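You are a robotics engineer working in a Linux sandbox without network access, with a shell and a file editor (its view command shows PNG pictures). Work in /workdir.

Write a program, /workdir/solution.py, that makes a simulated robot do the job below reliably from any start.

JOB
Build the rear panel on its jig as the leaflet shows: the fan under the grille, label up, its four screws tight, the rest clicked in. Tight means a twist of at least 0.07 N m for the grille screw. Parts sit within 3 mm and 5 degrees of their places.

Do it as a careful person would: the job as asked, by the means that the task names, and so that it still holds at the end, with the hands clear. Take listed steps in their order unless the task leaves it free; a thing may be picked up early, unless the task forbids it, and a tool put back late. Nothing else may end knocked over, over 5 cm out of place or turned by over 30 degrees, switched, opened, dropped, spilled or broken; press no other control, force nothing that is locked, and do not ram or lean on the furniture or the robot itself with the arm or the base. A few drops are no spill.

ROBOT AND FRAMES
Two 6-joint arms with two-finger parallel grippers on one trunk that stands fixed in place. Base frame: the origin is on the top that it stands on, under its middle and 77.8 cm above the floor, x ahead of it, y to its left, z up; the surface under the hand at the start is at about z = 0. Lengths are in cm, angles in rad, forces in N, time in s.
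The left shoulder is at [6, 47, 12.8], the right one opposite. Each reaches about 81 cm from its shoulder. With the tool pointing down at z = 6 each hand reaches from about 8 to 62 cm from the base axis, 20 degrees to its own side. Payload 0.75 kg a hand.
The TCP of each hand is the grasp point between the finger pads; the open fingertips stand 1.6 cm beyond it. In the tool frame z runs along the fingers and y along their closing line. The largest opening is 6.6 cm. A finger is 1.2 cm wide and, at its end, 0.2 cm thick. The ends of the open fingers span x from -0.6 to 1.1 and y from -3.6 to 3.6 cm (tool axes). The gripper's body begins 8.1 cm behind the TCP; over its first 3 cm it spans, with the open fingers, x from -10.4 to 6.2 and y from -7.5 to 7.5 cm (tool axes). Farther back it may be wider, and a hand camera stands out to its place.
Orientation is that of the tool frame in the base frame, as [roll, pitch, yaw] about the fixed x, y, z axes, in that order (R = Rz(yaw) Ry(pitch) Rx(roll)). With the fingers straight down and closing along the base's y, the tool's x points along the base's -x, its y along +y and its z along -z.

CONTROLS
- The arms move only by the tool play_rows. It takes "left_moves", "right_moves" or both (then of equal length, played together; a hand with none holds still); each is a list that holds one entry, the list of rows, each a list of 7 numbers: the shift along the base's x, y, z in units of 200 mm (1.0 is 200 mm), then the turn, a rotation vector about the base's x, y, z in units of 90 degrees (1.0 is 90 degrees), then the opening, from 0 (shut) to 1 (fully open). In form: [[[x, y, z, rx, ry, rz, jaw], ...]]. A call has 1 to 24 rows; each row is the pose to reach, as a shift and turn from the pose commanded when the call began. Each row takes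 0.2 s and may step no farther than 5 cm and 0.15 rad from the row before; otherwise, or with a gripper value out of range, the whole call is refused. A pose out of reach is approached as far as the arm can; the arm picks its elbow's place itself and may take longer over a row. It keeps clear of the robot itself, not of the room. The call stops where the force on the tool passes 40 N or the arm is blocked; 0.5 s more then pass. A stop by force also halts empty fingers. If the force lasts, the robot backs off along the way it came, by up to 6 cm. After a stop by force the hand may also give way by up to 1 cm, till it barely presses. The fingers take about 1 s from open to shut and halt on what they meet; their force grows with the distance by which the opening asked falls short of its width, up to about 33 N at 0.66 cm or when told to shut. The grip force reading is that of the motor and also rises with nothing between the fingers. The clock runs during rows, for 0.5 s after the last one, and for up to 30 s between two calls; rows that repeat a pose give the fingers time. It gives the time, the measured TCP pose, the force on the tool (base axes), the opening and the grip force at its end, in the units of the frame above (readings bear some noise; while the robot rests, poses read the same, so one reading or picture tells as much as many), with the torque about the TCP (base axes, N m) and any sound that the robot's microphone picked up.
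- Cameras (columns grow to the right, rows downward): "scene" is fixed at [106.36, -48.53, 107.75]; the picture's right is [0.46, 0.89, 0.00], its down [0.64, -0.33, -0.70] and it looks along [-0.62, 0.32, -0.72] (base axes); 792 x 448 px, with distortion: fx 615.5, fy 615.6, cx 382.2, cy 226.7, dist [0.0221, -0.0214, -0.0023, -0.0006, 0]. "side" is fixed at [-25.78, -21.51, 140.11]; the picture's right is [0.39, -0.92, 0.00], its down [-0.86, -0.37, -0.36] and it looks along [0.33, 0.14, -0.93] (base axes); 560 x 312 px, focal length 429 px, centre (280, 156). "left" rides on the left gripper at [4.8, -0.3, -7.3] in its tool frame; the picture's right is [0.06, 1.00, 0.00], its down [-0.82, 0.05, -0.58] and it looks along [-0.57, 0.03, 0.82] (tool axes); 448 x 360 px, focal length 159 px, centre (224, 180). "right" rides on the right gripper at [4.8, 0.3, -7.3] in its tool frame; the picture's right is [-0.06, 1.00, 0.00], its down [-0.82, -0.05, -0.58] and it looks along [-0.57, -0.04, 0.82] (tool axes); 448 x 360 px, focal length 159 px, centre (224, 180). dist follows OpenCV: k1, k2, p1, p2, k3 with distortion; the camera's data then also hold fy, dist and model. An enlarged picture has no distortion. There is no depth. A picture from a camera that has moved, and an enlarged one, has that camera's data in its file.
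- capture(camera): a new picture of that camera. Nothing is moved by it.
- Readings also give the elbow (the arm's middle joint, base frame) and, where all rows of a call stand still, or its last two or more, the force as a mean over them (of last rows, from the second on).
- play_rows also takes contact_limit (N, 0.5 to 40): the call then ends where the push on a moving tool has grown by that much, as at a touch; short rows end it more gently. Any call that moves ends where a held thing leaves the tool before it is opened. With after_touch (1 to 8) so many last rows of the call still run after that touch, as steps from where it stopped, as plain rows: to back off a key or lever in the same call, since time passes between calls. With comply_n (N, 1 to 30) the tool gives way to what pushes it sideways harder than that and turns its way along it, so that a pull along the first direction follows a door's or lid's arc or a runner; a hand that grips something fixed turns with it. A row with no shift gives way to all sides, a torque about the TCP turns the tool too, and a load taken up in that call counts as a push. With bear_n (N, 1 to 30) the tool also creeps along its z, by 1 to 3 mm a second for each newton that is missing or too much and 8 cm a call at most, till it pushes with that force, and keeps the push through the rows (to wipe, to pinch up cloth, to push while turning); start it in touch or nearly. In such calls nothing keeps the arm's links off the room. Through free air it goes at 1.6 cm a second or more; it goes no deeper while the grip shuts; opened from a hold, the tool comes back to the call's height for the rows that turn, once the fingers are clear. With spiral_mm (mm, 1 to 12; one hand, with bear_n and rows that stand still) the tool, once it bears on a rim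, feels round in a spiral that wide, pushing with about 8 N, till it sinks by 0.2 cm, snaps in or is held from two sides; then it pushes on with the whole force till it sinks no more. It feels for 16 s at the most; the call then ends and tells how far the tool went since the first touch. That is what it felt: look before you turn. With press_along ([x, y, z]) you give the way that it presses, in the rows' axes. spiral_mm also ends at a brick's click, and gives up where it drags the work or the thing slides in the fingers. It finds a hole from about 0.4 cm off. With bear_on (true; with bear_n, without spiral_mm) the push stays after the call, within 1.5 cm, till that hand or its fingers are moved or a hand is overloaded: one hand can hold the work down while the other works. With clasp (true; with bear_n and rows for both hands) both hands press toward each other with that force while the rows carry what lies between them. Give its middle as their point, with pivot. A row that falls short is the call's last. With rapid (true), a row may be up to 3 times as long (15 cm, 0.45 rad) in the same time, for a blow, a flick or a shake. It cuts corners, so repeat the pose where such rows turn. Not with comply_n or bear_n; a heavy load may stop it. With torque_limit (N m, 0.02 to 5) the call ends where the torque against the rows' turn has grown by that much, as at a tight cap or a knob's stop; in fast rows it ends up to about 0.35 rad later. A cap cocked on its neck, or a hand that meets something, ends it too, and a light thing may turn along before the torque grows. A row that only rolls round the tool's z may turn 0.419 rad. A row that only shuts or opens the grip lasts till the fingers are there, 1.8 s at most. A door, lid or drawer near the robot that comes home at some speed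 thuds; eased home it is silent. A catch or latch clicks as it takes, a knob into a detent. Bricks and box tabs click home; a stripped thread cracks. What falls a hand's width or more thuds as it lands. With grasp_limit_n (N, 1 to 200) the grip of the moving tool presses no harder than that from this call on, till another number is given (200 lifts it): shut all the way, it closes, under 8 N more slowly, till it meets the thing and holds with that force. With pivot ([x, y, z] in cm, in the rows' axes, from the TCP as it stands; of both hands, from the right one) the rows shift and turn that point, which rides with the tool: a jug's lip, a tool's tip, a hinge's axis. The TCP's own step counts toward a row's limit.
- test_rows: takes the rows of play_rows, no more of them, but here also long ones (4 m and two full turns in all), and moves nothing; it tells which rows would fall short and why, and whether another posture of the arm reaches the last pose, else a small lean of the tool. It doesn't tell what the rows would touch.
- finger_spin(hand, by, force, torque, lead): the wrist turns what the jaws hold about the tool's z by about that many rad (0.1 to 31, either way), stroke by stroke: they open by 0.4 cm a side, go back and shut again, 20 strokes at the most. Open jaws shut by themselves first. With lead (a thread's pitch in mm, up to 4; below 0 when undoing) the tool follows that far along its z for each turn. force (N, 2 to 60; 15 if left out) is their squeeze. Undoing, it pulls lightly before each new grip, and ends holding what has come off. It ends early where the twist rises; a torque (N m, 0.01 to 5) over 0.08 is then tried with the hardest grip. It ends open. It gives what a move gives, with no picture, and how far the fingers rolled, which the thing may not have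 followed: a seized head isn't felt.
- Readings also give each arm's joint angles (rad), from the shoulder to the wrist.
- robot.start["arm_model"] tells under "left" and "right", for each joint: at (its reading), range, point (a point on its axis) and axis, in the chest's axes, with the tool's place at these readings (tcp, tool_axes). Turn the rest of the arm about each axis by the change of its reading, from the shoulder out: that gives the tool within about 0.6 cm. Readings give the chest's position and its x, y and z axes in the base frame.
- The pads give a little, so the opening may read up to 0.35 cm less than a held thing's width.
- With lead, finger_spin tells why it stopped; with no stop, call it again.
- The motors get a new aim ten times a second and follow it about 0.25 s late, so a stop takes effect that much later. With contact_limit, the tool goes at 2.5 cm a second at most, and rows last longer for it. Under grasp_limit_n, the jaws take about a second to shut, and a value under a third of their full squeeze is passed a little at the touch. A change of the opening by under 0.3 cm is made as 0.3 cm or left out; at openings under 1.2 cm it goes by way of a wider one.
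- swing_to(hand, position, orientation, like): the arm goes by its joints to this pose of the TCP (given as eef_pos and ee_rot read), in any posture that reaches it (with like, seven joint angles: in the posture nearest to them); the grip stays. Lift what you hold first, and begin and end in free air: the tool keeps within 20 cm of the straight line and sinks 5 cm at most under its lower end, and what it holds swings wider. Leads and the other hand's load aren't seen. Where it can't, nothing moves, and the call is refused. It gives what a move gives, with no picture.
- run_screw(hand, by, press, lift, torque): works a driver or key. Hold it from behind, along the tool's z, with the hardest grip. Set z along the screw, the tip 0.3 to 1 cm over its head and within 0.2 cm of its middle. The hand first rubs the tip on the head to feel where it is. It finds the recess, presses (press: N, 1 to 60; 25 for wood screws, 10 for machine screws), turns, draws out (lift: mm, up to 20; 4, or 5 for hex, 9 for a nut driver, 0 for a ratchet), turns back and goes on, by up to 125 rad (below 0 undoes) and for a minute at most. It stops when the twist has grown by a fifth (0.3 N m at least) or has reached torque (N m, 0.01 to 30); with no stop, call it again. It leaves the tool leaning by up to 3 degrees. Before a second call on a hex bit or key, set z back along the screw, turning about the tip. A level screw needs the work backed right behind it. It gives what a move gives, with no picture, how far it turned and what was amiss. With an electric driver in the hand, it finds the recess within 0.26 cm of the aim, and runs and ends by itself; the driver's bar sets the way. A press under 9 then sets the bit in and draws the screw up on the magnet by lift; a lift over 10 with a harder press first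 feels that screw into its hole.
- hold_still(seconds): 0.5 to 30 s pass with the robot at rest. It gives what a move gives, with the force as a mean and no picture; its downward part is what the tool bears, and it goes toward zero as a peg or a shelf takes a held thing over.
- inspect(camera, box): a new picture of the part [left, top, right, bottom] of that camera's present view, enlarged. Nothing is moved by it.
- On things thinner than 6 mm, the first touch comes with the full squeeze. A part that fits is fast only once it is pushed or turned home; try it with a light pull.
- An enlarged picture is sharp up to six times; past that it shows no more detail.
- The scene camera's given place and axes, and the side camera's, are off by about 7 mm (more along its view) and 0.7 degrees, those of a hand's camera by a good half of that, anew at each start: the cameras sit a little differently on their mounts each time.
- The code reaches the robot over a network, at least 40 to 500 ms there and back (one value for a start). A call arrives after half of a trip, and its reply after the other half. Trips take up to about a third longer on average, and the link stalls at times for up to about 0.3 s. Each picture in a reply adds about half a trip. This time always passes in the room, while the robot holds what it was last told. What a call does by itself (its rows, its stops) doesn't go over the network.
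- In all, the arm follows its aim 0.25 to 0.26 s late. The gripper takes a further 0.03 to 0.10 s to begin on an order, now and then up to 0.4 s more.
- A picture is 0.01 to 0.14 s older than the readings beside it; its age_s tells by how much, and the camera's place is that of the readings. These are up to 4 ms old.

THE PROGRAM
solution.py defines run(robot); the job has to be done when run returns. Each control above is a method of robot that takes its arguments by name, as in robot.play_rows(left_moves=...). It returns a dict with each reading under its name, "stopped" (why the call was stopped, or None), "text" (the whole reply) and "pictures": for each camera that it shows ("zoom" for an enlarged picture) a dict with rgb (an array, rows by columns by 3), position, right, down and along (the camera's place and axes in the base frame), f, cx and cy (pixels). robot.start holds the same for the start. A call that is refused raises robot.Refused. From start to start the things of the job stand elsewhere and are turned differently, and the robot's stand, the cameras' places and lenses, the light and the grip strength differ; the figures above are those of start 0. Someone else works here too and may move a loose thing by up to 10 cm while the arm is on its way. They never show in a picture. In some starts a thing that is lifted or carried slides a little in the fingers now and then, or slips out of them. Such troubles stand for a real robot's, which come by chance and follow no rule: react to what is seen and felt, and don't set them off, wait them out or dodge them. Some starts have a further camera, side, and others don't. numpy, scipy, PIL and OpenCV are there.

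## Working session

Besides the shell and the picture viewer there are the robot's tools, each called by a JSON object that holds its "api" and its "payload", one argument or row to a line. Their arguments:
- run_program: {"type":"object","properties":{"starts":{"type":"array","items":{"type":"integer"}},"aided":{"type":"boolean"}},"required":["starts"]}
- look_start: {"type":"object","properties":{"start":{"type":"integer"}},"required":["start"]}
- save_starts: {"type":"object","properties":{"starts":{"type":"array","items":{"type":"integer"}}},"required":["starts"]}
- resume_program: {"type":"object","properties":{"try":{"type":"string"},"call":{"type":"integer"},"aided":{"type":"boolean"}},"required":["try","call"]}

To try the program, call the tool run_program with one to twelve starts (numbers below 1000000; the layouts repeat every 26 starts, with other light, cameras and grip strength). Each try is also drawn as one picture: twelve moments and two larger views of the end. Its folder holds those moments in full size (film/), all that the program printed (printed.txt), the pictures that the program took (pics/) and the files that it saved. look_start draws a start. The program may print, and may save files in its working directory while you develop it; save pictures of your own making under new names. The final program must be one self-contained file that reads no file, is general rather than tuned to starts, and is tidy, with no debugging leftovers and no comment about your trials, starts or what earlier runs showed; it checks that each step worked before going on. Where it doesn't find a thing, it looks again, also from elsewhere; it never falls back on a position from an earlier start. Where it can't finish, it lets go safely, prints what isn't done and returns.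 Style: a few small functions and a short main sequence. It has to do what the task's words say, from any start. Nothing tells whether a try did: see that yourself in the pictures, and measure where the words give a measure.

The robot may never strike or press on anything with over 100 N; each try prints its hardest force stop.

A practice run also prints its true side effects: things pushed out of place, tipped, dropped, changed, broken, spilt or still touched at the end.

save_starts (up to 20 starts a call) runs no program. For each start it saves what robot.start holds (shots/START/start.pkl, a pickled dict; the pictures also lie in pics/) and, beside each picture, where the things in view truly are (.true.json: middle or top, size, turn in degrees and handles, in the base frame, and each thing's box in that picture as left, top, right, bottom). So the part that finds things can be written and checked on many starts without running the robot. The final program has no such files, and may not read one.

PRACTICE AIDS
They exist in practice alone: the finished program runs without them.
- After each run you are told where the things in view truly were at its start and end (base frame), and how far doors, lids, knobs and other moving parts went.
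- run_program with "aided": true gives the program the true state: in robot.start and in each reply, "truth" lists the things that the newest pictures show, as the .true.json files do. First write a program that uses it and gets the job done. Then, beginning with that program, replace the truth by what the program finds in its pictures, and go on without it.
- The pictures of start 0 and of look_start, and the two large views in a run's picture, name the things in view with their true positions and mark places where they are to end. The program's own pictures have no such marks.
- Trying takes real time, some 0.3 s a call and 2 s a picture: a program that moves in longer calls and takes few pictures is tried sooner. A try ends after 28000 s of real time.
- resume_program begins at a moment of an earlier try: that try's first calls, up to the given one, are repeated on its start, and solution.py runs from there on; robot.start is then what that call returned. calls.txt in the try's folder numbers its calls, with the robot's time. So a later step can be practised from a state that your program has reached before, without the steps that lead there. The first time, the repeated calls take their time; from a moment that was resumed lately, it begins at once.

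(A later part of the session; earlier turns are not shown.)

```bash
cd /workdir; cat src/d_arm.py src/e_calib.py src/f_room.py
```

```text
# ---------------------------------------------------------------- the room and the arms

USUAL_LAG = np.array([[-2, -32, -11, -3, -4, -3], [2, -2, 1, 3, 4, 3]]) / 1000   # of joints going down, going up


class Thing:
    def __init__(self, shape, T):
        self.shape, self.T = shape, T


def clearance(spheres, things):
    """The least gap between each set of spheres (..., n, 4) and the bench or the things."""
    centres, radii = spheres[..., :3], spheres[..., 3]
    gaps = centres[..., 2] - radii
    for thing in things:
        local = apply(inv(thing.T), centres)
        low, high = thing.shape.points.min(0), thing.shape.points.max(0)
        near = np.maximum(low - local, local - high).max(-1) - radii < np.minimum(gaps, 3)
        gaps[near] = np.minimum(gaps[near], thing.shape.distance(local[near]) - radii[near])
    return gaps.min(-1)


def hand_spheres(opening, spare):
    """Spheres that cover the hand, its bulky parts with some room to spare."""
    sections = [finger_section(opening, back) for back in (0, 0.35, 0.8, 1.4, 2.2, 3.2)]
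    finger = np.vstack([*sections, *((s[:2] + s[2:]) / 2 for s in sections)])
    side = np.vstack([np.c_[finger, np.zeros(len(finger))],
                      *((x, opening / 2 + 1.6, z, 1.5 + spare / 2) for x in (-1.3, 1) for z in (-3.6, -6.2)),
                      *((x, y, z, radius + spare) for x, y, z, radius in (
                          (0, 5.2, -10.3, 3), (0, 2, -10.3, 3), (-7.6, 1.3, -11.5, 3), (4.8, 0.3, -8, 1.6)))])
    return np.vstack([side, side * (1, -1, 1, 1), (0, 0, -15, 3.5 + spare), (0, 0, -20, 4 + spare)])


class Arm:
    """One arm. Poses given to it are true ones; it allows for its calibration and its joints' friction."""

    def __init__(self, robot, side, things):
        self.robot, self.side, self.sign, self.things = robot, side, 1 if side == 'right' else -1, things
        self.errors = np.zeros(14)                   # joint zeros, sag of shoulder and elbow, camera mount
        self.lag = USUAL_LAG
        self.read(robot.start)
        self.aim, self.jaw, self.load, self.held = forward(self.q, self.sign)[0], OPEN, None, None
        self.mount = inv(self.aim) @ camera_pose(robot.start['pictures'][side])

    def read(self, reply):
        turn = Rotation.from_euler('xyz', reply[self.side + '_ee_rot']).as_rotvec()
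        self.q = inverse(pose(reply[self.side + '_eef_pos'], turn), self.sign)
        self.opening, self.said = reply[self.side + '_gripper_width'], reply['text']

    def bend(self, q, errors):
        fore = np.sin(q[..., 1] + q[..., 2])
        loads = np.stack([np.sin(q[..., 1] + 0.2) + 0.7 * fore - 1, fore - 0.8], -1)
        return errors[:6] + (loads * errors[6:8]) @ np.eye(6)[1:3]

    def tool(self, q=None, errors=None):
        q, errors = self.q if q is None else q, self.errors if errors is None else errors
        return forward(q + self.bend(q, errors), self.sign)[0]

    def camera(self, q, errors):
        return self.tool(q, errors) @ nudge(self.mount, errors[8:])

    def joints(self, T):
        q = inverse(T, self.sign)
        return q - self.bend(q, self.errors)

    def gaps(self, q, opening, spare, skip=()):
        """The clearance of hand, forearm and load in each posture; -1 where it is out of reach."""
        reachable = ((q > JOINT_LOW) & (q < JOINT_HIGH)).all(-1)
        gaps, q = np.full(reachable.shape, -1.0), q[reachable]
        T, elbow, wrist = forward(q + self.bend(q, self.errors), self.sign)
        hand = hand_spheres(opening, spare)
        if self.load and self.load not in skip:
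            hand = np.vstack([hand, np.insert(apply(self.held, self.load.kind.skin), 3, 0, 1)])
        centres = [hand[:, :3] @ T[:, :3, :3].transpose(0, 2, 1) + T[:, None, :3, 3],
                   wrist[:, None] + np.linspace(0.2, 1, 5)[:, None] * (elbow - wrist)[:, None]]
        radii = np.r_[hand[:, 3], [3.5 + spare] * 5]
        spheres = np.insert(np.concatenate(centres, 1), 3, radii, 2)
        gaps[reachable] = clearance(spheres, [t for t in self.things if t is not self.load and t not in skip])
        return gaps

    def steps(self, path, pace=1.0):
        """The path through these postures, cut into rows."""
        rows = []
        for a, b in zip(path, path[1:]):
            poses = forward(np.linspace(a, b, 9), self.sign)[0]
            size = max(max(norm(d[:3]) / 3.8, norm(d[3:]) / 0.11) for d in map(between, poses, poses[1:]))
            rows += list(np.linspace(a, b, 2 + int(8 * size / pace))[1:])
        return np.array(rows)

    def play(self, aims, **options):
        """Sends joint aims as rows. False where the arm did not go as told."""
        for first in range(0, len(aims), 24):
            poses = forward(np.array(aims[first:first + 24]), self.sign)[0]
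            rows = [[*(between(self.aim, T) / np.repeat([20, np.pi / 2], 3)).tolist(), self.jaw / OPEN] for T in poses]
            reply = self.robot.play_rows(**{self.side + '_moves': [rows]}, **options)
            self.read(reply)
            self.aim = poses[-1]
            astray = norm(between(self.aim, forward(self.q, self.sign)[0]) * np.repeat([1, 25], 3)) > 9
            if reply['stopped'] or astray or 'out of reach' in self.said or 'bear_n' in options:
                self.rebase()
                return False
        return True

    def rebase(self):
        self.aim = forward(self.q + self.lag.mean(0), self.sign)[0]

    def resync(self):
        """In free air: makes the robot's commanded pose the one that is reckoned with here."""
        orientation = Rotation.from_matrix(self.aim[:3, :3]).as_euler('xyz').tolist()
        try:
            self.read(self.robot.swing_to(hand=self.side, position=self.aim[:3, 3].tolist(), orientation=orientation))
        except self.robot.Refused:
            self.rebase()

    def follow(self, path, pace=1.0, learn=True, **options):
        """Goes through the postures, each joint led by its lag, and learns the lags from where it ends."""
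        rows = self.steps([self.q, *path], pace)
        moves = np.diff(rows, axis=0, prepend=[self.q])
        ways = np.sign(moves) * (abs(moves) > 3e-4)
        aims = rows + self.lag.mean(0) + ways * np.diff(self.lag, axis=0) / 2
        first = inverse(self.aim, self.sign)
        aims = self.steps([first, (first + aims[0]) / 2, *aims, aims[-1]], 1.25)
        far = abs(rows[-1] - self.q).max() > 0.15
        done = self.play(aims, **options)
        if done and learn:
            used = np.array([ways[-1] < 0, ways[-1] > 0])
            change = np.clip(rows[-1] - self.q, -0.015, 0.015) * (0.45 * used + (0.3 if far else 0.15) * used[::-1])
            self.lag = USUAL_LAG + np.clip(self.lag + change - USUAL_LAG, -0.025, 0.025)
        return done

    def slide(self, T, pace=0.5, **options):
        """Moves the tool in a straight line."""
        now = self.tool()
        step = between(now, T)
        shares = np.linspace(0, 1, 2 + int(norm(step[:3]) / 1.8))[1:]
        return self.follow(self.joints(np.array([nudge(now, step * share) for share in shares])), pace, **options)

    def settle(self, T, tolerance=0.05, point=TIP):
        """Corrects till that point of the tool is where T has it, stirring as few joints as will do."""
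        weights = np.repeat([1, 6], 3)
        if norm(between(self.tool(), T)[:3]) > 0.4:
            self.slide(T)
        for _ in range(8):
            now, *stirred = self.tool(self.q + 1e-3 * np.eye(7, 6, -1)) @ pose(point)
            miss = between(now, T @ pose(point)) * weights
            if norm(miss[:3]) < tolerance and norm(miss[3:]) < 0.08 or norm(miss) > 1:
                break
            slopes = 1e3 * np.array([between(now, other) * weights for other in stirred]).T
            choices = [slopes * used for used in product((0, 1), repeat=6) if any(used)]
            best = min(choices, key=lambda J: norm(J @ np.linalg.pinv(J) @ miss - miss) ** 2 + norm(0.0012 * J) ** 2)
            self.follow([self.q + np.linalg.pinv(best) @ miss])

    def route(self, goal):
        """Postures by which the arm gets to goal, keeping clear of everything."""
        ends = np.array([self.q, goal])
        need = min(1.5, self.gaps(np.clip(ends, JOINT_LOW + 1e-3, JOINT_HIGH - 1e-3), self.jaw, 0.5).min() - 0.1)
        chance = np.random.default_rng(0)
        for attempt in range(400):
            if attempt < 8:
                vias = self.joints(np.array([raised(self.tool(q), 2.5 * attempt) for q in ends]))
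            else:
                vias = ends + chance.normal(size=(2, 6)) * (0.2, 0.25, 0.3, 0.3, 0.3, 0.5) - (0, 0.25, 0, 0, 0, 0)
            path = [*vias, goal] if attempt else [goal]
            rows = self.steps([self.q, *path], 0.5)
            if self.gaps(rows[min(1, len(rows) - 1):], self.jaw, 0.5).min() >= need:
                return path
        raise Trouble('no clear way for the %s arm' % self.side)

    def travel(self, T):
        for _ in range(3):
            if self.follow(self.route(self.joints(T)), 0.7 if self.load else 1.0):
                return
        raise Trouble('the %s arm cannot get there' % self.side)

    def grip(self, opening, **options):
        self.jaw = min(opening, OPEN)
        self.play([self.q + self.lag.mean(0)] * 3, **options)

    def look(self, point=None, size=None):
        """A view from the hand camera; with a point, enlarged to show so many cm round it."""
        if point is None:
            picture = self.robot.capture(camera=self.side)['pictures'][self.side]
        else:
            local = apply(inv(self.camera(self.q, self.errors)), point)
            half = np.array([224, 180]) * np.clip(size / 2 * 159 / 180 / local[2], 1 / 6, 1)
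            middle = np.clip(local[:2] / local[2] * 159 + (224, 180), half, (448, 360) - half)
            frame = np.r_[middle - half, middle + half].round().astype(int).tolist()
            picture = self.robot.inspect(camera=self.side, box=frame)['pictures']['zoom']
        return View(picture, self.camera(self.q, self.errors), [(fingers(self.opening, 0, 5.9, 9), self.tool())])


def camera_pose(picture):
    axes = np.array([picture['right'], picture['down'], picture['along']]).T
    return pose(picture['position'], Rotation.from_matrix(axes).as_rotvec())


def sight(point, bearing, slant, distance):
    """The tool pose from which the camera sees a point just clear of the fingertips.

    The line of sight has that bearing and slants so many degrees from the vertical.
    """
    line = pose(point) @ spin(Z, bearing) @ spin(Y, -slant) @ pose(distance * Z)
    return line @ spin(Y, 15) @ DOWN @ pose((-4.8, 0, 7.3))


def view_from(arm, poses, point=None, size=None, costs=0):
    """Looks at a point from the handiest of these poses; None if none is free."""
    q = arm.joints(np.array(poses))
    costs = np.where(arm.gaps(q, OPEN, 0.5) > 1.5, costs + 0.3 * abs(q - arm.q).max(1), np.inf)
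    for best in np.argsort(costs)[:3]:
        try:
            if np.isfinite(costs[best]):
                arm.travel(poses[best])
                return arm.look(point, size)
        except Trouble:
            continue
    return None


def park(arm):
    arm.jaw = arm.jaw if arm.load else OPEN
    arm.travel(pose((28, -47 * arm.sign, 28)) @ DOWN)


# ---------------------------------------------------------------- calibration on the jig

ERROR_SPREAD = np.r_[[0.04] * 6, 0.008, 0.008, [0.3] * 3, [0.008] * 3]
LOOSE = np.array([3, 3, 3, 0.1, 0.1, 0.1])


def level(T, z):
    """T laid flat at height z."""
    return pose((*T[:2, 3], z)) @ spin(Z, heading(T[:3, 0]))


def all_pixels(view):
    return np.moveaxis(np.indices(view.rgb.shape[:2])[::-1], 0, -1)


def largest_patch(mask):
    _, labels, stats, _ = cv2.connectedComponentsWithStats(mask.astype(np.uint8))
    return labels == 1 + np.argmax(np.r_[stats[1:, cv2.CC_STAT_AREA], 0])


def rectangle_poses(points):
    """Both poses that lay the x axis along a cloud of points on the bench."""
    middle, (length, width), angle = cv2.minAreaRect(points[:, :2].astype(np.float32))
    return [pose((*middle, 0)) @ spin(Z, angle + 90 * (length < width) + flip) for flip in (0, 180)]


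def jig_guesses(view):
    red, green, blue = np.moveaxis(view.smooth, -1, 0)
    ground = view.on_level(all_pixels(view), 1)
    mask = (blue - red > 0.42 * blue) & (blue > green + 8) & (abs(ground[..., :2] - (24, 0)) < (18, 36)).all(-1)
    plate = largest_patch(cv2.erode(mask.astype(np.uint8), np.ones((3, 3))))
    poses = rectangle_poses(ground[plate]) if plate.sum() > 500 else []
    return [T @ pose(shift * X) for T in poses for shift in (-2.5, 0, 2.5)]


def note(arm, view, fit, blur, of_jig):
    """One sighting of the jig or the fingers, with the matrix that weighs its misfit."""
    spread = inv(fit.weight + 1e-6 * np.eye(6)) + np.diag(blur * np.repeat([1, 0.05], 3)) ** 2
    return arm, arm.q, view.T, fit.T, np.linalg.cholesky(inv(spread)).T, of_jig


def solve_errors(arms, jig, notes):
    """The arms' errors and the jig's pose that explain all sightings best."""
    flat = level(jig.T, 0)

    def misfit(x):
        errors, T = dict(zip(arms, x[3:].reshape(2, -1))), nudge(flat, np.r_[x[:2], 0, 0, 0, x[2]])
        rows = [weigh @ between(seen, camera @ inv(arm.camera(q, errors[arm])) @ (T if of_jig else arm.tool(q, errors[arm])))
                for arm, q, camera, seen, weigh, of_jig in notes]
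        return np.r_[np.concatenate(rows), x[3:] / np.tile(ERROR_SPREAD, 2)]

    x = least_squares(misfit, np.r_[0, 0, 0, arms[0].errors, arms[1].errors], loss='soft_l1', f_scale=2, x_scale='jac').x
    jig.T, arms[0].errors, arms[1].errors = nudge(flat, np.r_[x[:2], 0, 0, 0, x[2]]), x[3:17], x[17:]


def sight_jig(view, jig):
    """The jig in this view: near where it is expected, else wherever it is blue."""
    best = None
    for guess in ([] if jig.T is None else [jig.T]) + jig_guesses(view):
        fit = Fit(view, JIG, guess, LOOSE, (14, 10, 7, 5, 4, 3, 2))
        best = fit if fit.share > (best.share if best else 0.66) else best
        if best and guess is jig.T:
            break
    return best


def varied_views(arm, jig, count):
    """Free poses that look at the jig, as unlike each other as may be, in a short round."""
    poses = np.array([sight(jig.T[:3, 3] + (0, along, 1), bearing, slant, distance) for along, bearing, slant, distance
                      in product((-9, -3, 3, 9), range(0, 360, 15), (5, 25, 45), (18, 24))])
    poses = poses[arm.gaps(arm.joints(poses), OPEN, 0.5) > 2]
    q, chosen, tour = arm.joints(poses) * (3, 3, 2, 2, 2, 1), [0], [arm.q * (3, 3, 2, 2, 2, 1)]
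    while len(chosen) < min(count, len(q)):
        chosen.append(norm(q[:, None] - q[chosen], axis=2).min(1).argmax())
    while chosen and len(q):
        nearest = chosen.pop(norm(q[chosen] - tour[-1], axis=1).argmin())
        tour.append(q[nearest])
        yield poses[nearest]


def calibrate(arms, things):
    """Finds the jig, and from views of it where hands and cameras truly are."""
    jig, notes = Thing(JIG, None), []

    def take(arm, poses):
        view = view_from(arm, poses)
        fit = view and sight_jig(view, jig)
        if fit:
            notes.append(note(arm, view, fit, 0.02, True))
            jig.T = fit.T if jig.T is None else jig.T
            solve_errors(arms, jig, notes)
        return bool(fit)

    for arm in arms:
        starts = [sight((x, -y * arm.sign, 1), 0, 15, 31) for x, y in ((23, 10), (20, 4), (27, 14), (17, 14))]
        if not any(take(arm, [T]) for T in starts) or sum(take(arm, [T]) for T in varied_views(arm, jig, 10)) < 5:
            raise Trouble('the %s camera does not find the jig' % arm.side)
        notes += finger_notes(arm)
        solve_errors(arms, jig, notes)
        park(arm)
    things.append(jig)
    return jig


def finger_notes(arm):
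    notes = []
    for opening in (2.5, OPEN):
        arm.grip(opening)
        view = arm.look(apply(arm.tool(), TIP - Z), opening + 1.5)
        view.blockers = [(fingers(arm.opening, 3.3, 5.9), arm.tool())]
        fit = Fit(view, fingers(arm.opening, 0, 3.5), arm.tool(), [0.2] * 3 + [0.01] * 3, (12, 8, 5, 3, 2))
        if fit.share > 0.4:
            notes.append(note(arm, view, fit, 0.03, False))
    return notes


# ---------------------------------------------------------------- the workstation

def robot_things():
    """The camera post and the arms' feet."""
    foot = Shape([lathe((21, 0), (21, 2)), lathe((12.5, 0), (19.4, 9), (19.4, 17)), box(16, 10, 0, 7, -11)])
    return [Thing(Shape([lathe((12.5, 0), (12.5, 6.5)), lathe((8, 0), (8, 130))]), pose()),
            *(Thing(foot, pose((6, y, 0))) for y in (-47, 47))]


def unknown_things():
    """Where tall things may stand, till the cameras have seen them."""
    return [Thing(Shape([box(40, 90, 0, 28, 66, -5)]), pose()), Thing(Shape([box(14, 36, 0, 24, 35, -30)]), pose()),
            Thing(Shape([box(90, 140, 0, 5, 30, 0)]), pose())]


def wake(robot, things):
    """Both arms rise, draw back and park."""
    arms = [Arm(robot, side, things) for side in ('left', 'right')]
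    for arm in arms:
        fold = max(0.9 - arm.q[2], 0)
        arm.follow([arm.q + (0, -0.35 - 0.6 * fold, fold, 0, 0, 0)], learn=False)
    for arm in arms:
        park(arm)
        arm.resync()
    return arms
```

```bash
cd /workdir; cat src/g_kinds.py src/h_find.py src/j_handle.py; cat w/harness.py
```

```text
# ---------------------------------------------------------------- how the parts are held

PADS = list(product((0, -0.2, 0.2), (0.65, 0.45, 0.27)))   # where a part may sit on the pads: across, behind the end
UPRIGHT, ROUND = np.eye(4), range(0, 360, 20)


class Kind:
    """A sort of part.

    It is so wide at its pinches (point, bearing of the fingers' breadth), looks the same when turned
    by its twins, and lies on the bench in one of its rests. grips are tool poses in its frame.
    """

    def __init__(self, name, shape, width, pinches, twins=(0, 180), rests=(UPRIGHT,), leans=range(-40, 41, 10)):
        self.name, self.shape, self.width = name, shape, width
        self.core = [solid * (0.82, 0.82, 1) for solid in shape.solids] if shape is SCREW else shape.solids
        self.twins = np.array([spin(Z, angle) for angle in twins])
        self.rests = [pose(-apply(T, shape.middle) * (1, 1, 0) - apply(T, shape.points)[:, 2].min() * Z) @ T for T in rests]
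        low, high = shape.points.min(0), shape.points.max(0)
        grid = np.array(list(product(*(np.linspace(a, b, 2 + int((b - a) / 2.5)) for a, b in zip(low, high)))))
        self.skin = grid if len(grid) > 8 else shape.points[ConvexHull(shape.points).vertices]
        tips = fingers(width + 0.1, 0, 0.5, 1).points
        choices = [(pose(point) @ spin(Z, bearing) @ spin(Y, lean) @ spin(Z, flip) @ DOWN @ pose((across, 0, behind) - TIP),
                    2 * abs(across) - 3 * behind)
                   for (point, bearing), flip, lean, (across, behind) in product(pinches, (0, 180), leans, PADS)]
        self.grips, self.costs = map(np.array, zip(*(c for c in choices if shape.distance(apply(c[0], tips)).min() > 0.03)))


TUMBLING = range(-90, 91, 6)
FANS = Kind('fan', FAN, 6, [((0, 0, 1.9), 0), ((0, 0, 1.9), 90)], (0,))
PANELS = Kind('panel', PANEL, 0.15, [((0, y, 0.95), 0) for y in (-4.925, 4.925)], (0,))
SCREWS = Kind('screw', SCREW, 0.9, [((0, 0, 1.02), 0)], ROUND, [spin(Y, 75), spin(Y, 180)], range(-150, 151, 6))
ROCKERS = Kind('rocker', ROCKER, 2.19, [((0, 0, 1.45), 90)], (0,), [UPRIGHT, spin(X, 82), spin(X, -82)], TUMBLING)
INLETS = Kind('inlet', INLET, 2.4, [((0, 0, 2.3), 0)], (0,))
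GROMMETS = Kind('grommet', GROMMET, 2.3, [((0, 0, 1.05), 0)], ROUND)
PORT_BLANKS = Kind('port blank', PORT_BLANK, 0.56, [((0, 0, 1.4), 0)])
SLOT_BLANKS = Kind('slot blank', SLOT_BLANK, 0.47, [((0, 0, 1.4), 0)])
KINDS = FANS, PANELS, SCREWS, ROCKERS, INLETS, GROMMETS, PORT_BLANKS, SLOT_BLANKS


class Part(Thing):
    def __init__(self, kind, T):
        super().__init__(kind.shape, T)
        self.kind, self.home = kind, False

    def middle(self):
        return apply(self.T, self.shape.middle)


# ---------------------------------------------------------------- finding the parts

ON_BENCH = (0.2, 0.2, 0.08, 0.01, 0.01, 0.07)        # how far a guess at a lying part may be off


def centre(mask):
    moments = cv2.moments(mask, True)
    return np.array([moments['m10'], moments['m01']]) / max(moments['m00'], 1)


def overlap(view, patch, free, kind, T):
    """How well the part's silhouette covers the patch, once it is shifted on its level onto it."""
    height = apply(T, kind.shape.middle)[2]
    for _ in range(3):
        drawn = view.silhouette(kind.core, T) & free
        shift = np.diff(view.on_level([centre(drawn), centre(patch)], height), axis=0)[0]
        T = pose(shift * drawn.any()) @ T
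    return cv2.countNonZero(drawn & patch) / max(cv2.countNonZero(drawn | patch), 1), T


def identify(view, patch, free, kinds, ground):
    """The kind and pose that explain a patch best, and how sure that is."""
    spot, guesses = pose((*view.on_level(centre(patch), ground + 0.8)[:2], ground)), []
    for kind in kinds:
        for rest in kind.rests:
            if 0.4 < (view.silhouette(kind.core, spot @ rest) & free).sum() / patch.sum() < 2.5:
                guesses += [(*overlap(view, patch, free, kind, spot @ spin(Z, yaw) @ rest), kind) for yaw in range(0, 360, 10)]
    guesses.sort(key=lambda guess: -guess[0])
    results, tried = [(0, None, None)], []
    for cover, T, kind in guesses:
        if cover > max(guesses[0][0] - 0.15, 0.5) and len(tried) < 10 and all(k is not kind or norm(between(T, t)[3:]) > 0.6 for k, t in tried):
            tried.append((kind, T))
            if kind is SCREWS:
                cover, T = max((overlap(view, patch, free, kind, nudge(T, np.r_[[0] * 5, a])) for a in np.linspace(-0.1, 0.1, 7)), key=lambda m: m[0])
                results.append((cover, kind, T, cover, 0))
            else:
                fit = seek(view, kind.shape, T, ON_BENCH)
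                cover = overlap(view, patch, free, kind, fit.T)[0]
                results.append(((cover + fit.share) / 2, kind, fit.T, cover, fit.share))
    return sorted(results, key=lambda result: -result[0])


# ---------------------------------------------------------------- picking and carrying

HOVER = 3.0


def tilt(T):
    """Degrees by which a tool leans from straight down."""
    return np.degrees(np.arccos(np.clip(-T[..., 2, 2], -1, 1)))


def gape(kind):
    return min(kind.width + 1.1, OPEN)


def hold_costs(arm, part, T, tilt_cost, usable=slice(None)):
    """For each grip: how awkward it is on the part at T, and the twin of T that suits it best."""
    kind, costs = part.kind, np.full((len(part.kind.twins), len(part.kind.grips)), np.inf)
    costs[:, usable] = 0
    tools = T @ kind.twins[:, None] @ kind.grips
    live = (costs == 0) & (tilt(tools) < 60)
    for poses in (raised(tools, HOVER), tools @ pose(-HOVER * Z), tools):
        q = arm.joints(poses[live])
        gaps = arm.gaps(q, gape(kind), 0.3, [part])
        live[live], q = (gaps > 0.04) & (q[:, 4] > 0.5), q[(gaps > 0.04) & (q[:, 4] > 0.5)]
    costs[:] = np.inf
    costs[live] = tilt(tools[live]) * tilt_cost + 3 * np.maximum(abs(q[:, 2] - 1.7) - 0.8, 0) + 0.1 * abs(q[:, 5])
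    return costs.min(0), T @ kind.twins[costs.argmin(0)]


def best_move(arms, part, start, goal, tilt_cost):
    """The cheapest way to take the part from one pose to another: cost, arm, grip, both poses."""
    moves = []
    for arm in arms:
        taking, starts = hold_costs(arm, part, start, 0.03)
        leaving, goals = hold_costs(arm, part, goal, tilt_cost, np.isfinite(taking))
        best = np.argmin(taking + leaving + part.kind.costs)
        moves.append((taking[best] + leaving[best] + part.kind.costs[best], arm, part.kind.grips[best], starts[best], goals[best]))
    return min(moves, key=lambda move: move[0])


def free_spots(part, things):
    """Places on the bench with room for the part, those that both arms reach first."""
    spots = np.array([(x, y, 0.0) for x in range(8, 48, 3) for y in range(-30, 31, 3)])
    others = [t for t in things if t is not part]
    room = np.min([t.shape.distance(apply(inv(t.T), spots + 0.4 * Z)) for t in others], 0) - part.shape.radius
    far = np.hypot(spots[:, 0] - 6, abs(spots[:, 1]) + 47)
    order = np.argsort(far - 4 * np.minimum(room, 4))
    return spots[order][room[order] > 1.5]


def plan(arms, part, goal):
    """The next move toward the goal: straight there, or to a spot from which that is easier."""
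    direct = best_move(arms, part, part.T, goal, 0.12)
    best, total = direct, direct[0] - 6
    if total > -6:
        onward = {}
        for spot, rest, yaw in product(free_spots(part, arms[0].things)[:12:3], part.kind.rests, range(0, 360, 30)):
            stage = pose(spot) @ spin(Z, yaw) @ rest
            first = best_move(arms, part, part.T, stage, 0.03)
            cost = first[0] + best_move(arms, part, stage, goal, 0.12)[0] if np.isfinite(first[0]) else np.inf
            best, total = (first, cost) if cost < total else (best, total)
    if not np.isfinite(best[0]):
        raise Trouble('no way to move the ' + part.kind.name)
    return (*best[1:], best is direct)


def watch(arm, part, size=None):
    """An enlarged view of the part, with what may stand in front of it."""
    view = arm.look(part.middle(), size or 2 * part.shape.radius + 1.5)
    view.blockers += [(t.shape, t.T) for t in arm.things if t is not part and norm(t.T[:2, 3] - part.T[:2, 3]) < 22]
    return view


def refit(arm, part):
    fit = seek(watch(arm, part), part.shape, part.T, (0.3, 0.3, 0.08, 0.01, 0.01, 0.08))
    part.T = fit.T
    return fit.share


def gauge(arm):
    """Measures how the load sits in the fingers."""
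    part = arm.load
    part.T = arm.tool() @ arm.held
    view = watch(arm, part)
    fit = seek(view, part.shape, arm.tool() @ arm.held, (0.15, 0.08, 0.1, 0.04, 0.08, 0.04), arm.tool() @ pose(TIP - 0.5 * Z))
    part.T, arm.held = fit.T, inv(arm.tool()) @ fit.T
    return fit.share


def pick(arm, part, grip):
    arm.jaw = gape(part.kind)
    arm.travel(part.T @ grip @ pose(-HOVER * Z))
    refit(arm, part)
    arm.settle(part.T @ grip @ pose(-1.8 * Z), 0.1)
    arm.slide(part.T @ grip, 0.2, learn=False)
    dlog('down', deg(between(part.T @ grip @ pose(TIP), arm.tool() @ pose(TIP))))
    arm.settle(part.T @ grip, 0.08)
    arm.grip(0)
    arm.load, arm.held = part, inv(arm.tool()) @ part.T
    arm.slide(raised(arm.tool(), HOVER))
    gauge(arm)


def hold_at(arm, T, tolerance=0.05):
    arm.settle(T @ inv(arm.held), tolerance, arm.held[:3, 3])


def let_go(arm):
    part = arm.load
    part.T = arm.tool() @ arm.held
    arm.grip(gape(part.kind))
    arm.load = None
    arm.slide(arm.tool() @ pose(-HOVER * Z))


# ================================================================ DEV HARNESS (not in the final file)
import pickle, time, os, traceback
from PIL import Image
np.set_printoptions(precision=2, suppress=True, linewidth=200)
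DEV = dict(n=0, calls=0, log=open('dev.txt', 'w'), truth={}, views=[], fits=[], replies=[], t0=time.time())
def dlog(*a): print('[%d]' % DEV['calls'], *a, file=DEV['log'], flush=True)
def say(*a): print('[%d]' % DEV['calls'], *a); dlog(*a)
def extra(text): return ' | '.join(t for t in text.split('\n') if not t.startswith(('left_', 'right_', 'chest', 'time', 'pictures')) and 'joints allow' not in t and 'stops so far' not in t and t)
class Spy:
    def __init__(s, robot): s.r = robot; s.start = robot.start; s.Refused = robot.Refused; s.take(robot.start)
    def take(s, r):
        if r.get('truth') is not None: DEV['truth'] = r['truth']
        if 'left_ft_force' in r: DEV['force'] = {k: r[k + '_ft_force'] for k in ('left', 'right')}
    def __getattr__(s, name):
        def call(**k):
            DEV['calls'] += 1
            r = getattr(s.r, name)(**k); s.take(r); DEV['last'] = r
            if name not in ('capture', 'inspect', 'test_rows'):
                DEV['replies'].append(dict({k: v for k, v in r.items() if k not in ('pictures', 'text', 'truth')}, call=DEV['calls']))
                side = k.get('hand') or ('left' if 'left_moves' in k else 'right')
                dlog(name, side, {a: (len(b[0]) if a.endswith('moves') else np.round(b, 2).tolist() if not isinstance(b, str) else b) for a, b in k.items()}, 't', r.get('time'), r[side + '_eef_pos'], 'F', r[side + '_ft_force'], 'w', r[side + '_gripper_width'], r[side + '_grasp_force'], r['stopped'] or '', extra(r['text']))
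            elif name == 'test_rows': dlog(name, extra(r['text']))
            return r
        return call
def draw(view, items, tag, k=1):
    im = cv2.resize((255 * (view.rgb / 255.) ** .75).astype(np.uint8), None, fx=k, fy=k)
    for (sh, T), col in zip(items, [(255, 0, 0), (255, 255, 0), (0, 255, 255)] * 20):
        P, _ = sh.visible_edges(view, T, 3); uv = ((view.project(apply(T, P)) + .5) * k).astype(int); im[uv[:, 1], uv[:, 0]] = col
    im = np.ascontiguousarray(im[::-1, ::-1]); cv2.putText(im, '%d %s' % (DEV['calls'], tag), (2, 12), 0, .45, (255, 255, 0), 1)
    os.makedirs('dbg', exist_ok=True); DEV['n'] += 1
    Image.fromarray(im).save('dbg/%04d_%03d_%s.jpg' % (DEV['calls'], DEV['n'] % 1000, tag.split()[0]), quality=92)
def shape_name(sh): return next((k.lower() for k, v in globals().items() if v is sh and k.isupper()), 'x')
_seek = seek
def seek(view, shape, guess, *a, **k):
    f = _seek(view, shape, guess, *a, **k); d = between(guess, f.T); d[3:] *= 57.3
    dlog('fit', shape_name(shape), 'share %.2f' % f.share, 'moved', d, 'at', f.T[:3, 3])
    DEV['fits'].append(dict(view=len(DEV['views']) - 1, shape=shape_name(shape), guess=guess, args=a, T=f.T, share=f.share, blockers=[(shape_name(s), T) for s, T in view.blockers]))
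    draw(view, [(shape, f.T)], '%s %.2f' % (shape_name(shape), f.share))
    return f
_look = Arm.look
def _look2(s, *a, **k):
    v = _look(s, *a, **k)
    DEV['views'].append(dict(call=DEV['calls'], side=s.side, rgb=v.rgb, f=v.f, cx=v.centre[0] + .5, cy=v.centre[1] + .5, T=v.T, tool=s.tool(), w=s.opening, q=s.q, pic=camera_pose(list(DEV['last']['pictures'].values())[0]), tag=DEV.get('tag'), truth=DEV['truth']))
    return v
Arm.look = _look2
BY_NAME = {k.name: k for k in KINDS}
def save(tag, arms, things, **more):
    st = dict(call=DEV['calls'], more=more, arms=[{k: (things.index(v) if k == 'load' and v else v) for k, v in vars(a).items() if k not in ('robot', 'things')} for a in arms],
              things=[{**vars(t), 'kind': t.kind.name, 'shape': None} if isinstance(t, Part) else {**vars(t), 'shape': 'JIG' if t.shape is JIG else t.shape.solids} for t in things])
    pickle.dump(st, open('ck_%s.pkl' % tag, 'wb')); print('checkpoint', tag, DEV['calls'])
def restore(robot, run, tag):
    import glob
    st = pickle.load(open(glob.glob('/workdir/runs/%s_*/ck_%s.pkl' % (run, tag))[0], 'rb')); DEV['calls'] = st['call']; things = []; arms = []
    for d in st['things']:
        t = Part(BY_NAME[d['kind']], None) if 'kind' in d else Thing(JIG if isinstance(d['shape'], str) else Shape(d['shape']), None)
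        vars(t).update({k: v for k, v in d.items() if k not in ('kind', 'shape')}); things.append(t)
    for d in st['arms']:
        a = Arm.__new__(Arm); vars(a).update(d, robot=robot, things=things); a.load = None if d['load'] is None else things[d['load']]; arms.append(a)
    DEV['more'] = st['more']
    return arms, things, next(t for t in things if t.shape is JIG)
NAMES = {'exhaust fan': 'fan', 'rear panel': 'panel', 'grille screw': 'screw', 'power inlet': 'inlet', 'snap-in rocker': 'rocker', 'grommet': 'grommet', 'port blank': 'port blank', 'slot blank': 'slot blank'}
def true_part(t):
    k = BY_NAME[NAMES[t['name']]]; R = spin(Z, t['yaw'] + 90 * (k is SLOT_BLANKS)) @ spin(X if k is ROCKERS else Y, t['tilt'])
    return Part(k, pose(t['centre']) @ R @ pose(-k.shape.middle))
def truth(name): return [(t['centre'], t['yaw'], t['tilt']) for t in DEV['truth'] if name in t['name'] and 'yaw' in t]
def snap(arm, tag, point=None, size=8):
    v = arm.look(apply(arm.tool(), TIP) if point is None else point, size); draw(v, [], tag); return v
def deg(d): return np.r_[d[:3], np.degrees(d[3:])]
def run(robot):
    try: experiment(Spy(robot))
    except Exception: print(traceback.format_exc()[-1200:])
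    finally:
        pickle.dump(DEV['views'], open('views.pkl', 'wb')); pickle.dump(DEV['replies'], open('replies.pkl', 'wb')); pickle.dump(DEV['fits'], open('fits.pkl', 'wb')); print('real %.0f s, %d calls' % (time.time() - DEV['t0'], DEV['calls']))
def relocate(part, off=(.68, .15, 0)):
    ts = [true_part(t) for t in DEV['truth'] if NAMES.get(t['name']) == part.kind.name and 'yaw' in t]
    part.T = pose(off) @ min(ts, key=lambda t: norm(t.T[:3, 3] - part.T[:3, 3])).T
def force(arm): return DEV['force'][arm.side]
_follow = Arm.follow
def _follow2(s, path, *a, **k):
    q0 = s.q; r = _follow(s, path, *a, **k); m = lambda v: (np.array(v) * 1000).round().astype(int).tolist()
    dlog('   follow want', m(path[-1] - q0), 'miss', m(path[-1] - s.q), 'aim-q', m(inverse(s.aim, s.sign) - s.q), 'tip miss', (between(s.tool() @ pose(TIP), s.tool(path[-1]) @ pose(TIP))[:3]).round(2))
    return r
Arm.follow = _follow2
def by_mask(arm, part, ground=0):
    v = watch(arm, part); free = 1 - cv2.dilate(v.silhouette(v.blockers[0][0].solids, v.blockers[0][1]), np.ones((15, 15)))
    near = cv2.dilate(v.silhouette(part.shape.solids, part.T), np.ones((61, 61)))
    m = cv2.morphologyEx((v.foreign() & (free > 0) & (near > 0)).astype(np.uint8), cv2.MORPH_CLOSE, np.ones((5, 5)))
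    r = identify(v, largest_patch(m).astype(np.uint8), free, [part.kind], ground)[0]
    draw(v, [(part.shape, r[2])], 'mask %.2f' % r[0]); dlog('mask', r[0], r[2][:3, 3], r[2][:3, 2]); return r[2]
def nearest_twin(part, T): return min(T @ part.kind.twins, key=lambda t: norm(between(t, part.T)[3:]))
_rebase = Arm.rebase
def _rebase2(s): dlog('REBASE', deg(between(s.aim, forward(s.q, s.sign)[0])), [t for t in s.said.split('\n') if not t.startswith(('left_', 'right_', 'chest', 'time', 'pictures'))]); _rebase(s)
Arm.rebase = _rebase2

def said(r): return extra(r['text'])
def of(things, k): return [t for t in things if getattr(t, 'kind', None) is k]
```

```bash
cd /workdir; cat exp/e6.py; echo ------; cat exp/e9.py; echo ------; cat exp/e14.py; echo -----; cat exp/e15.py; echo -----; cat exp/e16.py; echo ----; cat w/t.py; echo ----; cat w/sv.py
```

```text
SPOTS = [(x, y) for y in (52, 32, 12, -8, -28, -44) for x in (4, 22, 40, 56) if min(np.hypot(x - 6, abs(y) - 47), 99) > 12 and not (x > 50 and y < 20)]
def experiment(robot):
    unknown = unknown_things(); things = robot_things() + unknown
    arms = wake(robot, things)
    DEV['tag'] = 'cal'
    jig = calibrate(arms, things)
    say('jig', jig.T[:3, 3], heading(jig.T[:3, 0]))
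    for a in arms: dlog(a.side, np.degrees(a.errors[:8]), a.errors[8:11], np.degrees(a.errors[11:]), (a.lag * 1000).round().tolist())
    save('cal', arms, things); T = []; count = {}
    for arm in arms:
        for p in sorted([p for p in SPOTS if p[1] * arm.sign < 0], key=lambda p: -arm.sign * heading(np.subtract(p, (-10, -30 * arm.sign)))):
            DEV['tag'] = 'survey'
            opts = list(product(range(0, 360, 30), (0, 15, 30, 45)))
            v = view_from(arm, [sight((*p, 0), b, s, 32) for b, s in opts], None, costs=np.array(opts)[:, 1] / 10)
            if v is None: say('no view', p); continue
            DEV['tag'] = 'zoom'
            for t in list(DEV['truth']):
                if t['name'] not in NAMES or 'yaw' not in t: continue
                c = np.array(t['centre']); key = str(c)
                if v.sees(c[None])[0] and norm(c - v.T[:3, 3]) < 42 and count.get(key, 0) < 2 and 'panel' not in t['name']:
                    count[key] = count.get(key, 0) + 1; arm.look(c, max(t['size']) * 1.2 + 3); DEV['views'][-1]['about'] = t
        park(arm)
    save('end', arms, things)
------
def fix_mount(arm):
    arm.look(); d = inv(forward(arm.q, arm.sign)[0]) @ DEV['views'][-1]['pic'] @ inv(arm.mount); say(arm.side, 'delta', d[:3, 3]); DEV['d' + arm.side] = d
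_read = Arm.read
def _read2(s, r):
    _read(s, r); s.q = inverse(forward(s.q, s.sign)[0] @ DEV.get('d' + s.side, np.eye(4)), s.sign)
Arm.read = _read2
def experiment(robot):
    arms, things, jig = restore(robot, '023', 'e'); L, R = arms
    for a in arms: a.lag = USUAL_LAG; a.resync(); fix_mount(a)
    of = lambda k: [t for t in things if getattr(t, 'kind', None) is k]
    panel, = of(PANELS); screw = of(SCREWS)[1]; arm = R
    screw.T = pose((13.23, -8.76, 0.21)) @ spin(Z, heading((.1, .96))) @ spin(Y, 75)
    grip = pose((0, 0, 1.02)) @ spin(Y, -38) @ DOWN @ pose((0, 0, .3) - TIP)
    arm.jaw = gape(SCREWS); arm.travel(screw.T @ grip @ pose(-HOVER * Z)); screw.T = nearest_twin(screw, by_mask(arm, screw))
    arm.settle(screw.T @ grip @ pose(-1.2 * Z), .1)
    arm.slide(screw.T @ grip, .2, learn=False); say(deg(between(screw.T @ grip @ pose(TIP), arm.tool() @ pose(TIP))))
    arm.settle(screw.T @ grip, .08)
    arm.grip(0); arm.load, arm.held = screw, inv(arm.tool()) @ screw.T
    arm.slide(raised(arm.tool(), 3)); h = arm.held
    gauge(arm); gauge(arm); say(deg(between(h, arm.held)), arm.opening)
    goal = panel.T @ pose((*SCREW_HOLES[0], 0))
    tools = goal @ screw.kind.twins @ inv(arm.held); q = arm.joints(tools); g = arm.gaps(q, 1.5, .3, [screw])
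    ok = np.flatnonzero((g > .03) & (q[:, 4] > .55)); best = ok[np.argmax(q[ok, 2])]; target = goal @ screw.kind.twins[best]; say(tools[best][:3, 2], q[best])
    arm.travel(raised(target, 1.5) @ inv(arm.held)); gauge(arm)
    v = arm.look(target[:3, 3] + Z * .5, 7); v.blockers.append((SCREW, screw.T)); f = seek(v, PANEL, panel.T, (.1, .1, .03, .005, .005, .005), pose(target[:3, 3]))
    target = f.T @ inv(panel.T) @ target; say('local', deg(between(goal, f.T @ inv(panel.T) @ goal)))
    hold_at(arm, raised(target, .4), .04); say(deg(between(target, arm.tool() @ arm.held))); screw.T = arm.tool() @ arm.held
    draw(watch(arm, screw, 4), [(SCREW, screw.T), (PANEL, f.T)], 'over')
    save('h', arms, things, target=target, d=(DEV['dleft'], DEV['dright']))
    for d in (0.05, -0.25, -0.6):
        arm.slide(raised(target, d) @ inv(arm.held), .1, learn=False); say(d, deg(between(target, arm.tool() @ arm.held)), force(arm)); screw.T = arm.tool() @ arm.held
        draw(watch(arm, screw, 4), [(SCREW, screw.T), (PANEL, f.T)], 'in')
    save('i', arms, things, target=target, d=(DEV['dleft'], DEV['dright']))
    arm.grip(1.5); draw(watch(arm, screw, 4), [(SCREW, screw.T), (PANEL, f.T)], 'open'); arm.load = None
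    arm.slide(arm.tool() @ pose(-HOVER * Z)); draw(watch(arm, screw, 4), [(SCREW, screw.T), (PANEL, f.T)], 'away'); say(truth('screw'))
    park(arm); save('j', arms, things, target=target, d=(DEV['dleft'], DEV['dright']))
------
def experiment(robot):
    arms, things, jig = restore(robot, '043', 'm'); L, R = arms
    panel, = of(things, PANELS); screw = of(things, SCREWS)[1]; arm = L
    T = arm.tool(); seat = screw.T @ pose(.6 * Z); e6 = np.eye(6)[5] * arm.sign
    def roll(to, step, **k):
        a = inverse(arm.aim, arm.sign); d = to - a[5] * arm.sign
        return arm.play([a + e6 * s for s in np.linspace(0, d, 2 + int(abs(d) / step))[1:]], **k)
    def yaw(): watch(arm, screw, 3); return [t[1] for t in truth('grille') if t[0][2] > 3]
    def series(a, n):
        M = []; lag = []
        for k in range(n): roll(a + .07 * (k + 1), .07); M.append(DEV['last']['left_moment'][2]); lag.append((inverse(arm.aim, arm.sign)[5] - arm.q[5]) * arm.sign)
        say(M, 'mean %.3f lag %.4f' % (np.mean(M), np.mean(lag)), arm.opening, (apply(arm.tool(), TIP * Z) - seat[:3, 3]), force(arm), yaw())
    roll(0, .3); say(yaw()); series(0, 12)
    say([robot.hold_still(seconds=.5)['left_moment'][2] for k in range(6)])
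    arm.grip(1.7); series(.84, 12)
    for z, x in ((-.08, 0), (-.2, 0), (-.1, .2)):
        arm.grip(1.7); roll(0, .4); t = arm.tool(); arm.settle(pose(seat[:3, 3] + z * Z) @ spin(Z, heading(-t[:3, 0])) @ DOWN @ pose(-TIP * Z - x * X), .04, TIP * Z); arm.grip(0)
        series(0, 12)
-----
def experiment(robot):
    arms, things, jig = restore(robot, '036', 'j'); L, R = arms
    panel, = of(things, PANELS); of(things, SCREWS)[1].T = panel.T @ pose((*SCREW_HOLES[0], -.4))
    for t in things:
        if isinstance(t, Part): dlog(t.kind.name, t.T[:3, 3], heading(t.T[:3, 0]))
    jobs = [(of(things, INLETS)[0], pose((-14, -2, .15 - 1.8)), 1.8), (of(things, PORT_BLANKS)[0], pose((2.2, -2.1, .15 - .58)), .58),
            (of(things, GROMMETS)[1], pose((4.4, 2.4, .15 - .7)), .7), (of(things, SLOT_BLANKS)[3], pose((SLOT_XS[0], 0, .15 - .58)) @ spin(Z, 90), .58)]
    for part, seat, depth in jobs:
        goal = panel.T @ seat
        while True:
            t0 = time.time(); arm, grip, start, target, final = plan(arms, part, raised(goal, .15)); say(part.kind.name, arm.side, final, tilt(start @ grip), tilt(target @ grip), '%.1f s' % (time.time() - t0))
            part.T = start; pick(arm, part, grip); say('held', deg(between(inv(grip), arm.held)), arm.opening)
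            if final: break
            arm.travel(raised(target, 2) @ inv(arm.held)); arm.slide(raised(target, -.1) @ inv(arm.held), .2, learn=False); let_go(arm); refit(arm, part); park(arm)
        target = raised(target, -.15)
        arm.travel(raised(target, depth + 2) @ inv(arm.held)); gauge(arm)
        v = arm.look(apply(target, depth * Z), 2 * part.shape.radius + 5); v.blockers.append((part.shape, part.T)); f = seek(v, PANEL, panel.T, (.1, .1, .03, .005, .005, .005), pose(target[:3, 3]))
        say('local', deg(between(target, f.T @ inv(panel.T) @ target))); target = f.T @ inv(panel.T) @ target
        hold_at(arm, raised(target, depth + .3), .04); say(deg(between(target, arm.tool() @ arm.held)))
        save('h' + part.kind.name[:2], arms, things, target=target)
        for d in (depth - .3, 0, -.5, -1, -1.5, -2, -2.5, -3):
            arm.slide(raised(target, d) @ inv(arm.held), .15, learn=False); say(d, deg(between(target, arm.tool() @ arm.held)), force(arm), said(DEV['last'])); part.T = arm.tool() @ arm.held
            if 'click' in arm.said: break
        draw(watch(arm, part), [(part.shape, part.T)], 'in')
        arm.slide(arm.tool(), learn=False); let_go(arm); part.T = target; refit(arm, part); say(deg(between(target, part.T)), [t for t in DEV['truth'] if NAMES.get(t['name']) == part.kind.name and t.get('centre')[2] > 2])
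        park(arm)
    save('n', arms, things)
-----
def experiment(robot):
    arms, things, jig = restore(robot, '036', 'h'); arm = next(a for a in arms if a.load); target = DEV['more']['target']; part = arm.load
    def state(tag): say(tag, DEV['last']['time'], deg(between(target, arm.tool() @ arm.held)), force(arm), said(DEV['last']))
    hold_at(arm, pose((.05, -.3, .3)) @ target); state('down')
    arm.play([inverse(arm.aim, arm.sign)] * 3, bear_n=6, spiral_mm=4, press_along=[0, 0, -1]); state('spiral')
    gauge(arm); say(deg(between(target, part.T)), truth('grille'))
    let_go(arm); draw(watch(arm, part), [], 'away'); say(truth('grille'))
----
exec(open('/workdir/w/sv.py').read())
ims=[]
for run in ('020_start8','020_start17','020_start23','020_start1'):
    V=[v for v in views(run) if v['tag']in('survey','cal')]
    xs,ys=np.arange(75,-15,-.25),np.arange(70,-60,-.25); G=np.stack([*np.meshgrid(xs,ys,indexing='ij'),np.zeros((len(xs),len(ys)))],-1)
    n=np.zeros(G.shape[:2]); g=n.copy()
    for v in V:
        w=mk(v); px=w.project(G).astype(np.float32); d=norm(G-w.T[:3,3],axis=2)
        r,gr,b=np.moveaxis(w.smooth,-1,0)
        green=((~w.foreign())&(gr>b)).astype(np.float32)
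        free=1-cv2.dilate(w.silhouette(w.blockers[0][0].solids,w.blockers[0][1]),np.ones((5,5)))
        ok=(w.T[2,3]/d>.5)*(d<60)
        if v['tag']=='cal': continue
        n+=cv2.remap(free.astype(np.float32),px[...,0],px[...,1],cv2.INTER_LINEAR)*ok; g+=cv2.remap(green,px[...,0],px[...,1],cv2.INTER_LINEAR)*ok
    im=np.zeros(n.shape+(3,),np.uint8); im[...,1]=255*np.clip(g/np.maximum(n,.5),0,1); im[...,0]=255*(g<.5)*(n>.5); im[...,2]=120*(n<.5); ims.append(im)
show(tile(ims,2))
----
import os,json,glob,sys;os.chdir('/tmp')
exec(open('/workdir/solution.py').read())
seek=_seek;np.set_printoptions(precision=2,suppress=True,linewidth=200)
def show(im,f='/workdir/w/m.png'): Image.fromarray(im).save(f)
def tile(ims,cols):
    H=max(i.shape[0] for i in ims);W=max(i.shape[1] for i in ims);o=np.zeros((H*((len(ims)+cols-1)//cols),W*cols,3),np.uint8)
    for k,i in enumerate(ims):o[k//cols*H:k//cols*H+i.shape[0],k%cols*W:k%cols*W+i.shape[1]]=i
    return o
def overlay(v,items,k=1,px=3,gamma=.75,crop=None):
    im=cv2.resize((255*(v.rgb/255.)**gamma).astype(np.uint8),None,fx=k,fy=k,interpolation=cv2.INTER_CUBIC);U=[]
    for (sh,T),col in zip(items,[(255,0,0),(255,255,0),(0,0,255),(255,0,255)]*9):
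        P,_=sh.visible_edges(v,T,px);uv=((v.project(apply(T,P))+0.5)*k).astype(int);im[uv[:,1],uv[:,0]]=col;U.append(uv)
    if crop and len(U[0]):
        c=np.clip((U[0].min(0)+U[0].max(0))//2-crop//2,0,np.array(im.shape[1::-1])-crop);im=im[c[1]:c[1]+crop,c[0]:c[0]+crop]
    return np.ascontiguousarray(im[::-1,::-1])
def views(run): return pickle.load(open(glob.glob(f'/workdir/runs/{run}/views.pkl' if 'start' in run else f'/workdir/runs/{run}_*/views.pkl')[0],'rb'))
def mk(v): return View(v,v['T'],[(fingers(v['w'],0,5.9,9),v['tool'])])
def plot(series,title='',W=260,H=200,ylim=None):
    im=np.full((H,W,3),255,np.uint8);xs=np.concatenate([s[0] for s in series]);ys=np.concatenate([s[1] for s in series])
    x0,x1=xs.min(),xs.max();y0,y1=ylim or (ys.min(),ys.max());X=lambda x:int(5+(x-x0)/(x1-x0+1e-9)*(W-10));Y=lambda y:int(H-5-(y-y0)/(y1-y0+1e-9)*(H-20))
    st=next(s for s in (.01,.02,.05,.1,.2,.5,1,2,5,10,20,50,100,1000) if (y1-y0)/s<8)
    for y in np.arange(np.ceil(y0/st)*st,y1,st): cv2.line(im,(0,Y(y)),(W,Y(y)),(200,200,200));cv2.putText(im,'%g'%round(y,3),(0,Y(y)),0,.35,(0,0,0))
    if x0<0<x1: cv2.line(im,(X(0),0),(X(0),H),(200,200,200))
    for x,y,c in series:
        for a,b in zip(x,y): cv2.circle(im,(X(a),Y(b)),1,dict(k=(0,0,0),b=(0,0,255),r=(255,0,0),g=(0,160,0))[c],-1)
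    cv2.putText(im,title,(40,10),0,.4,(0,0,0));return im
```

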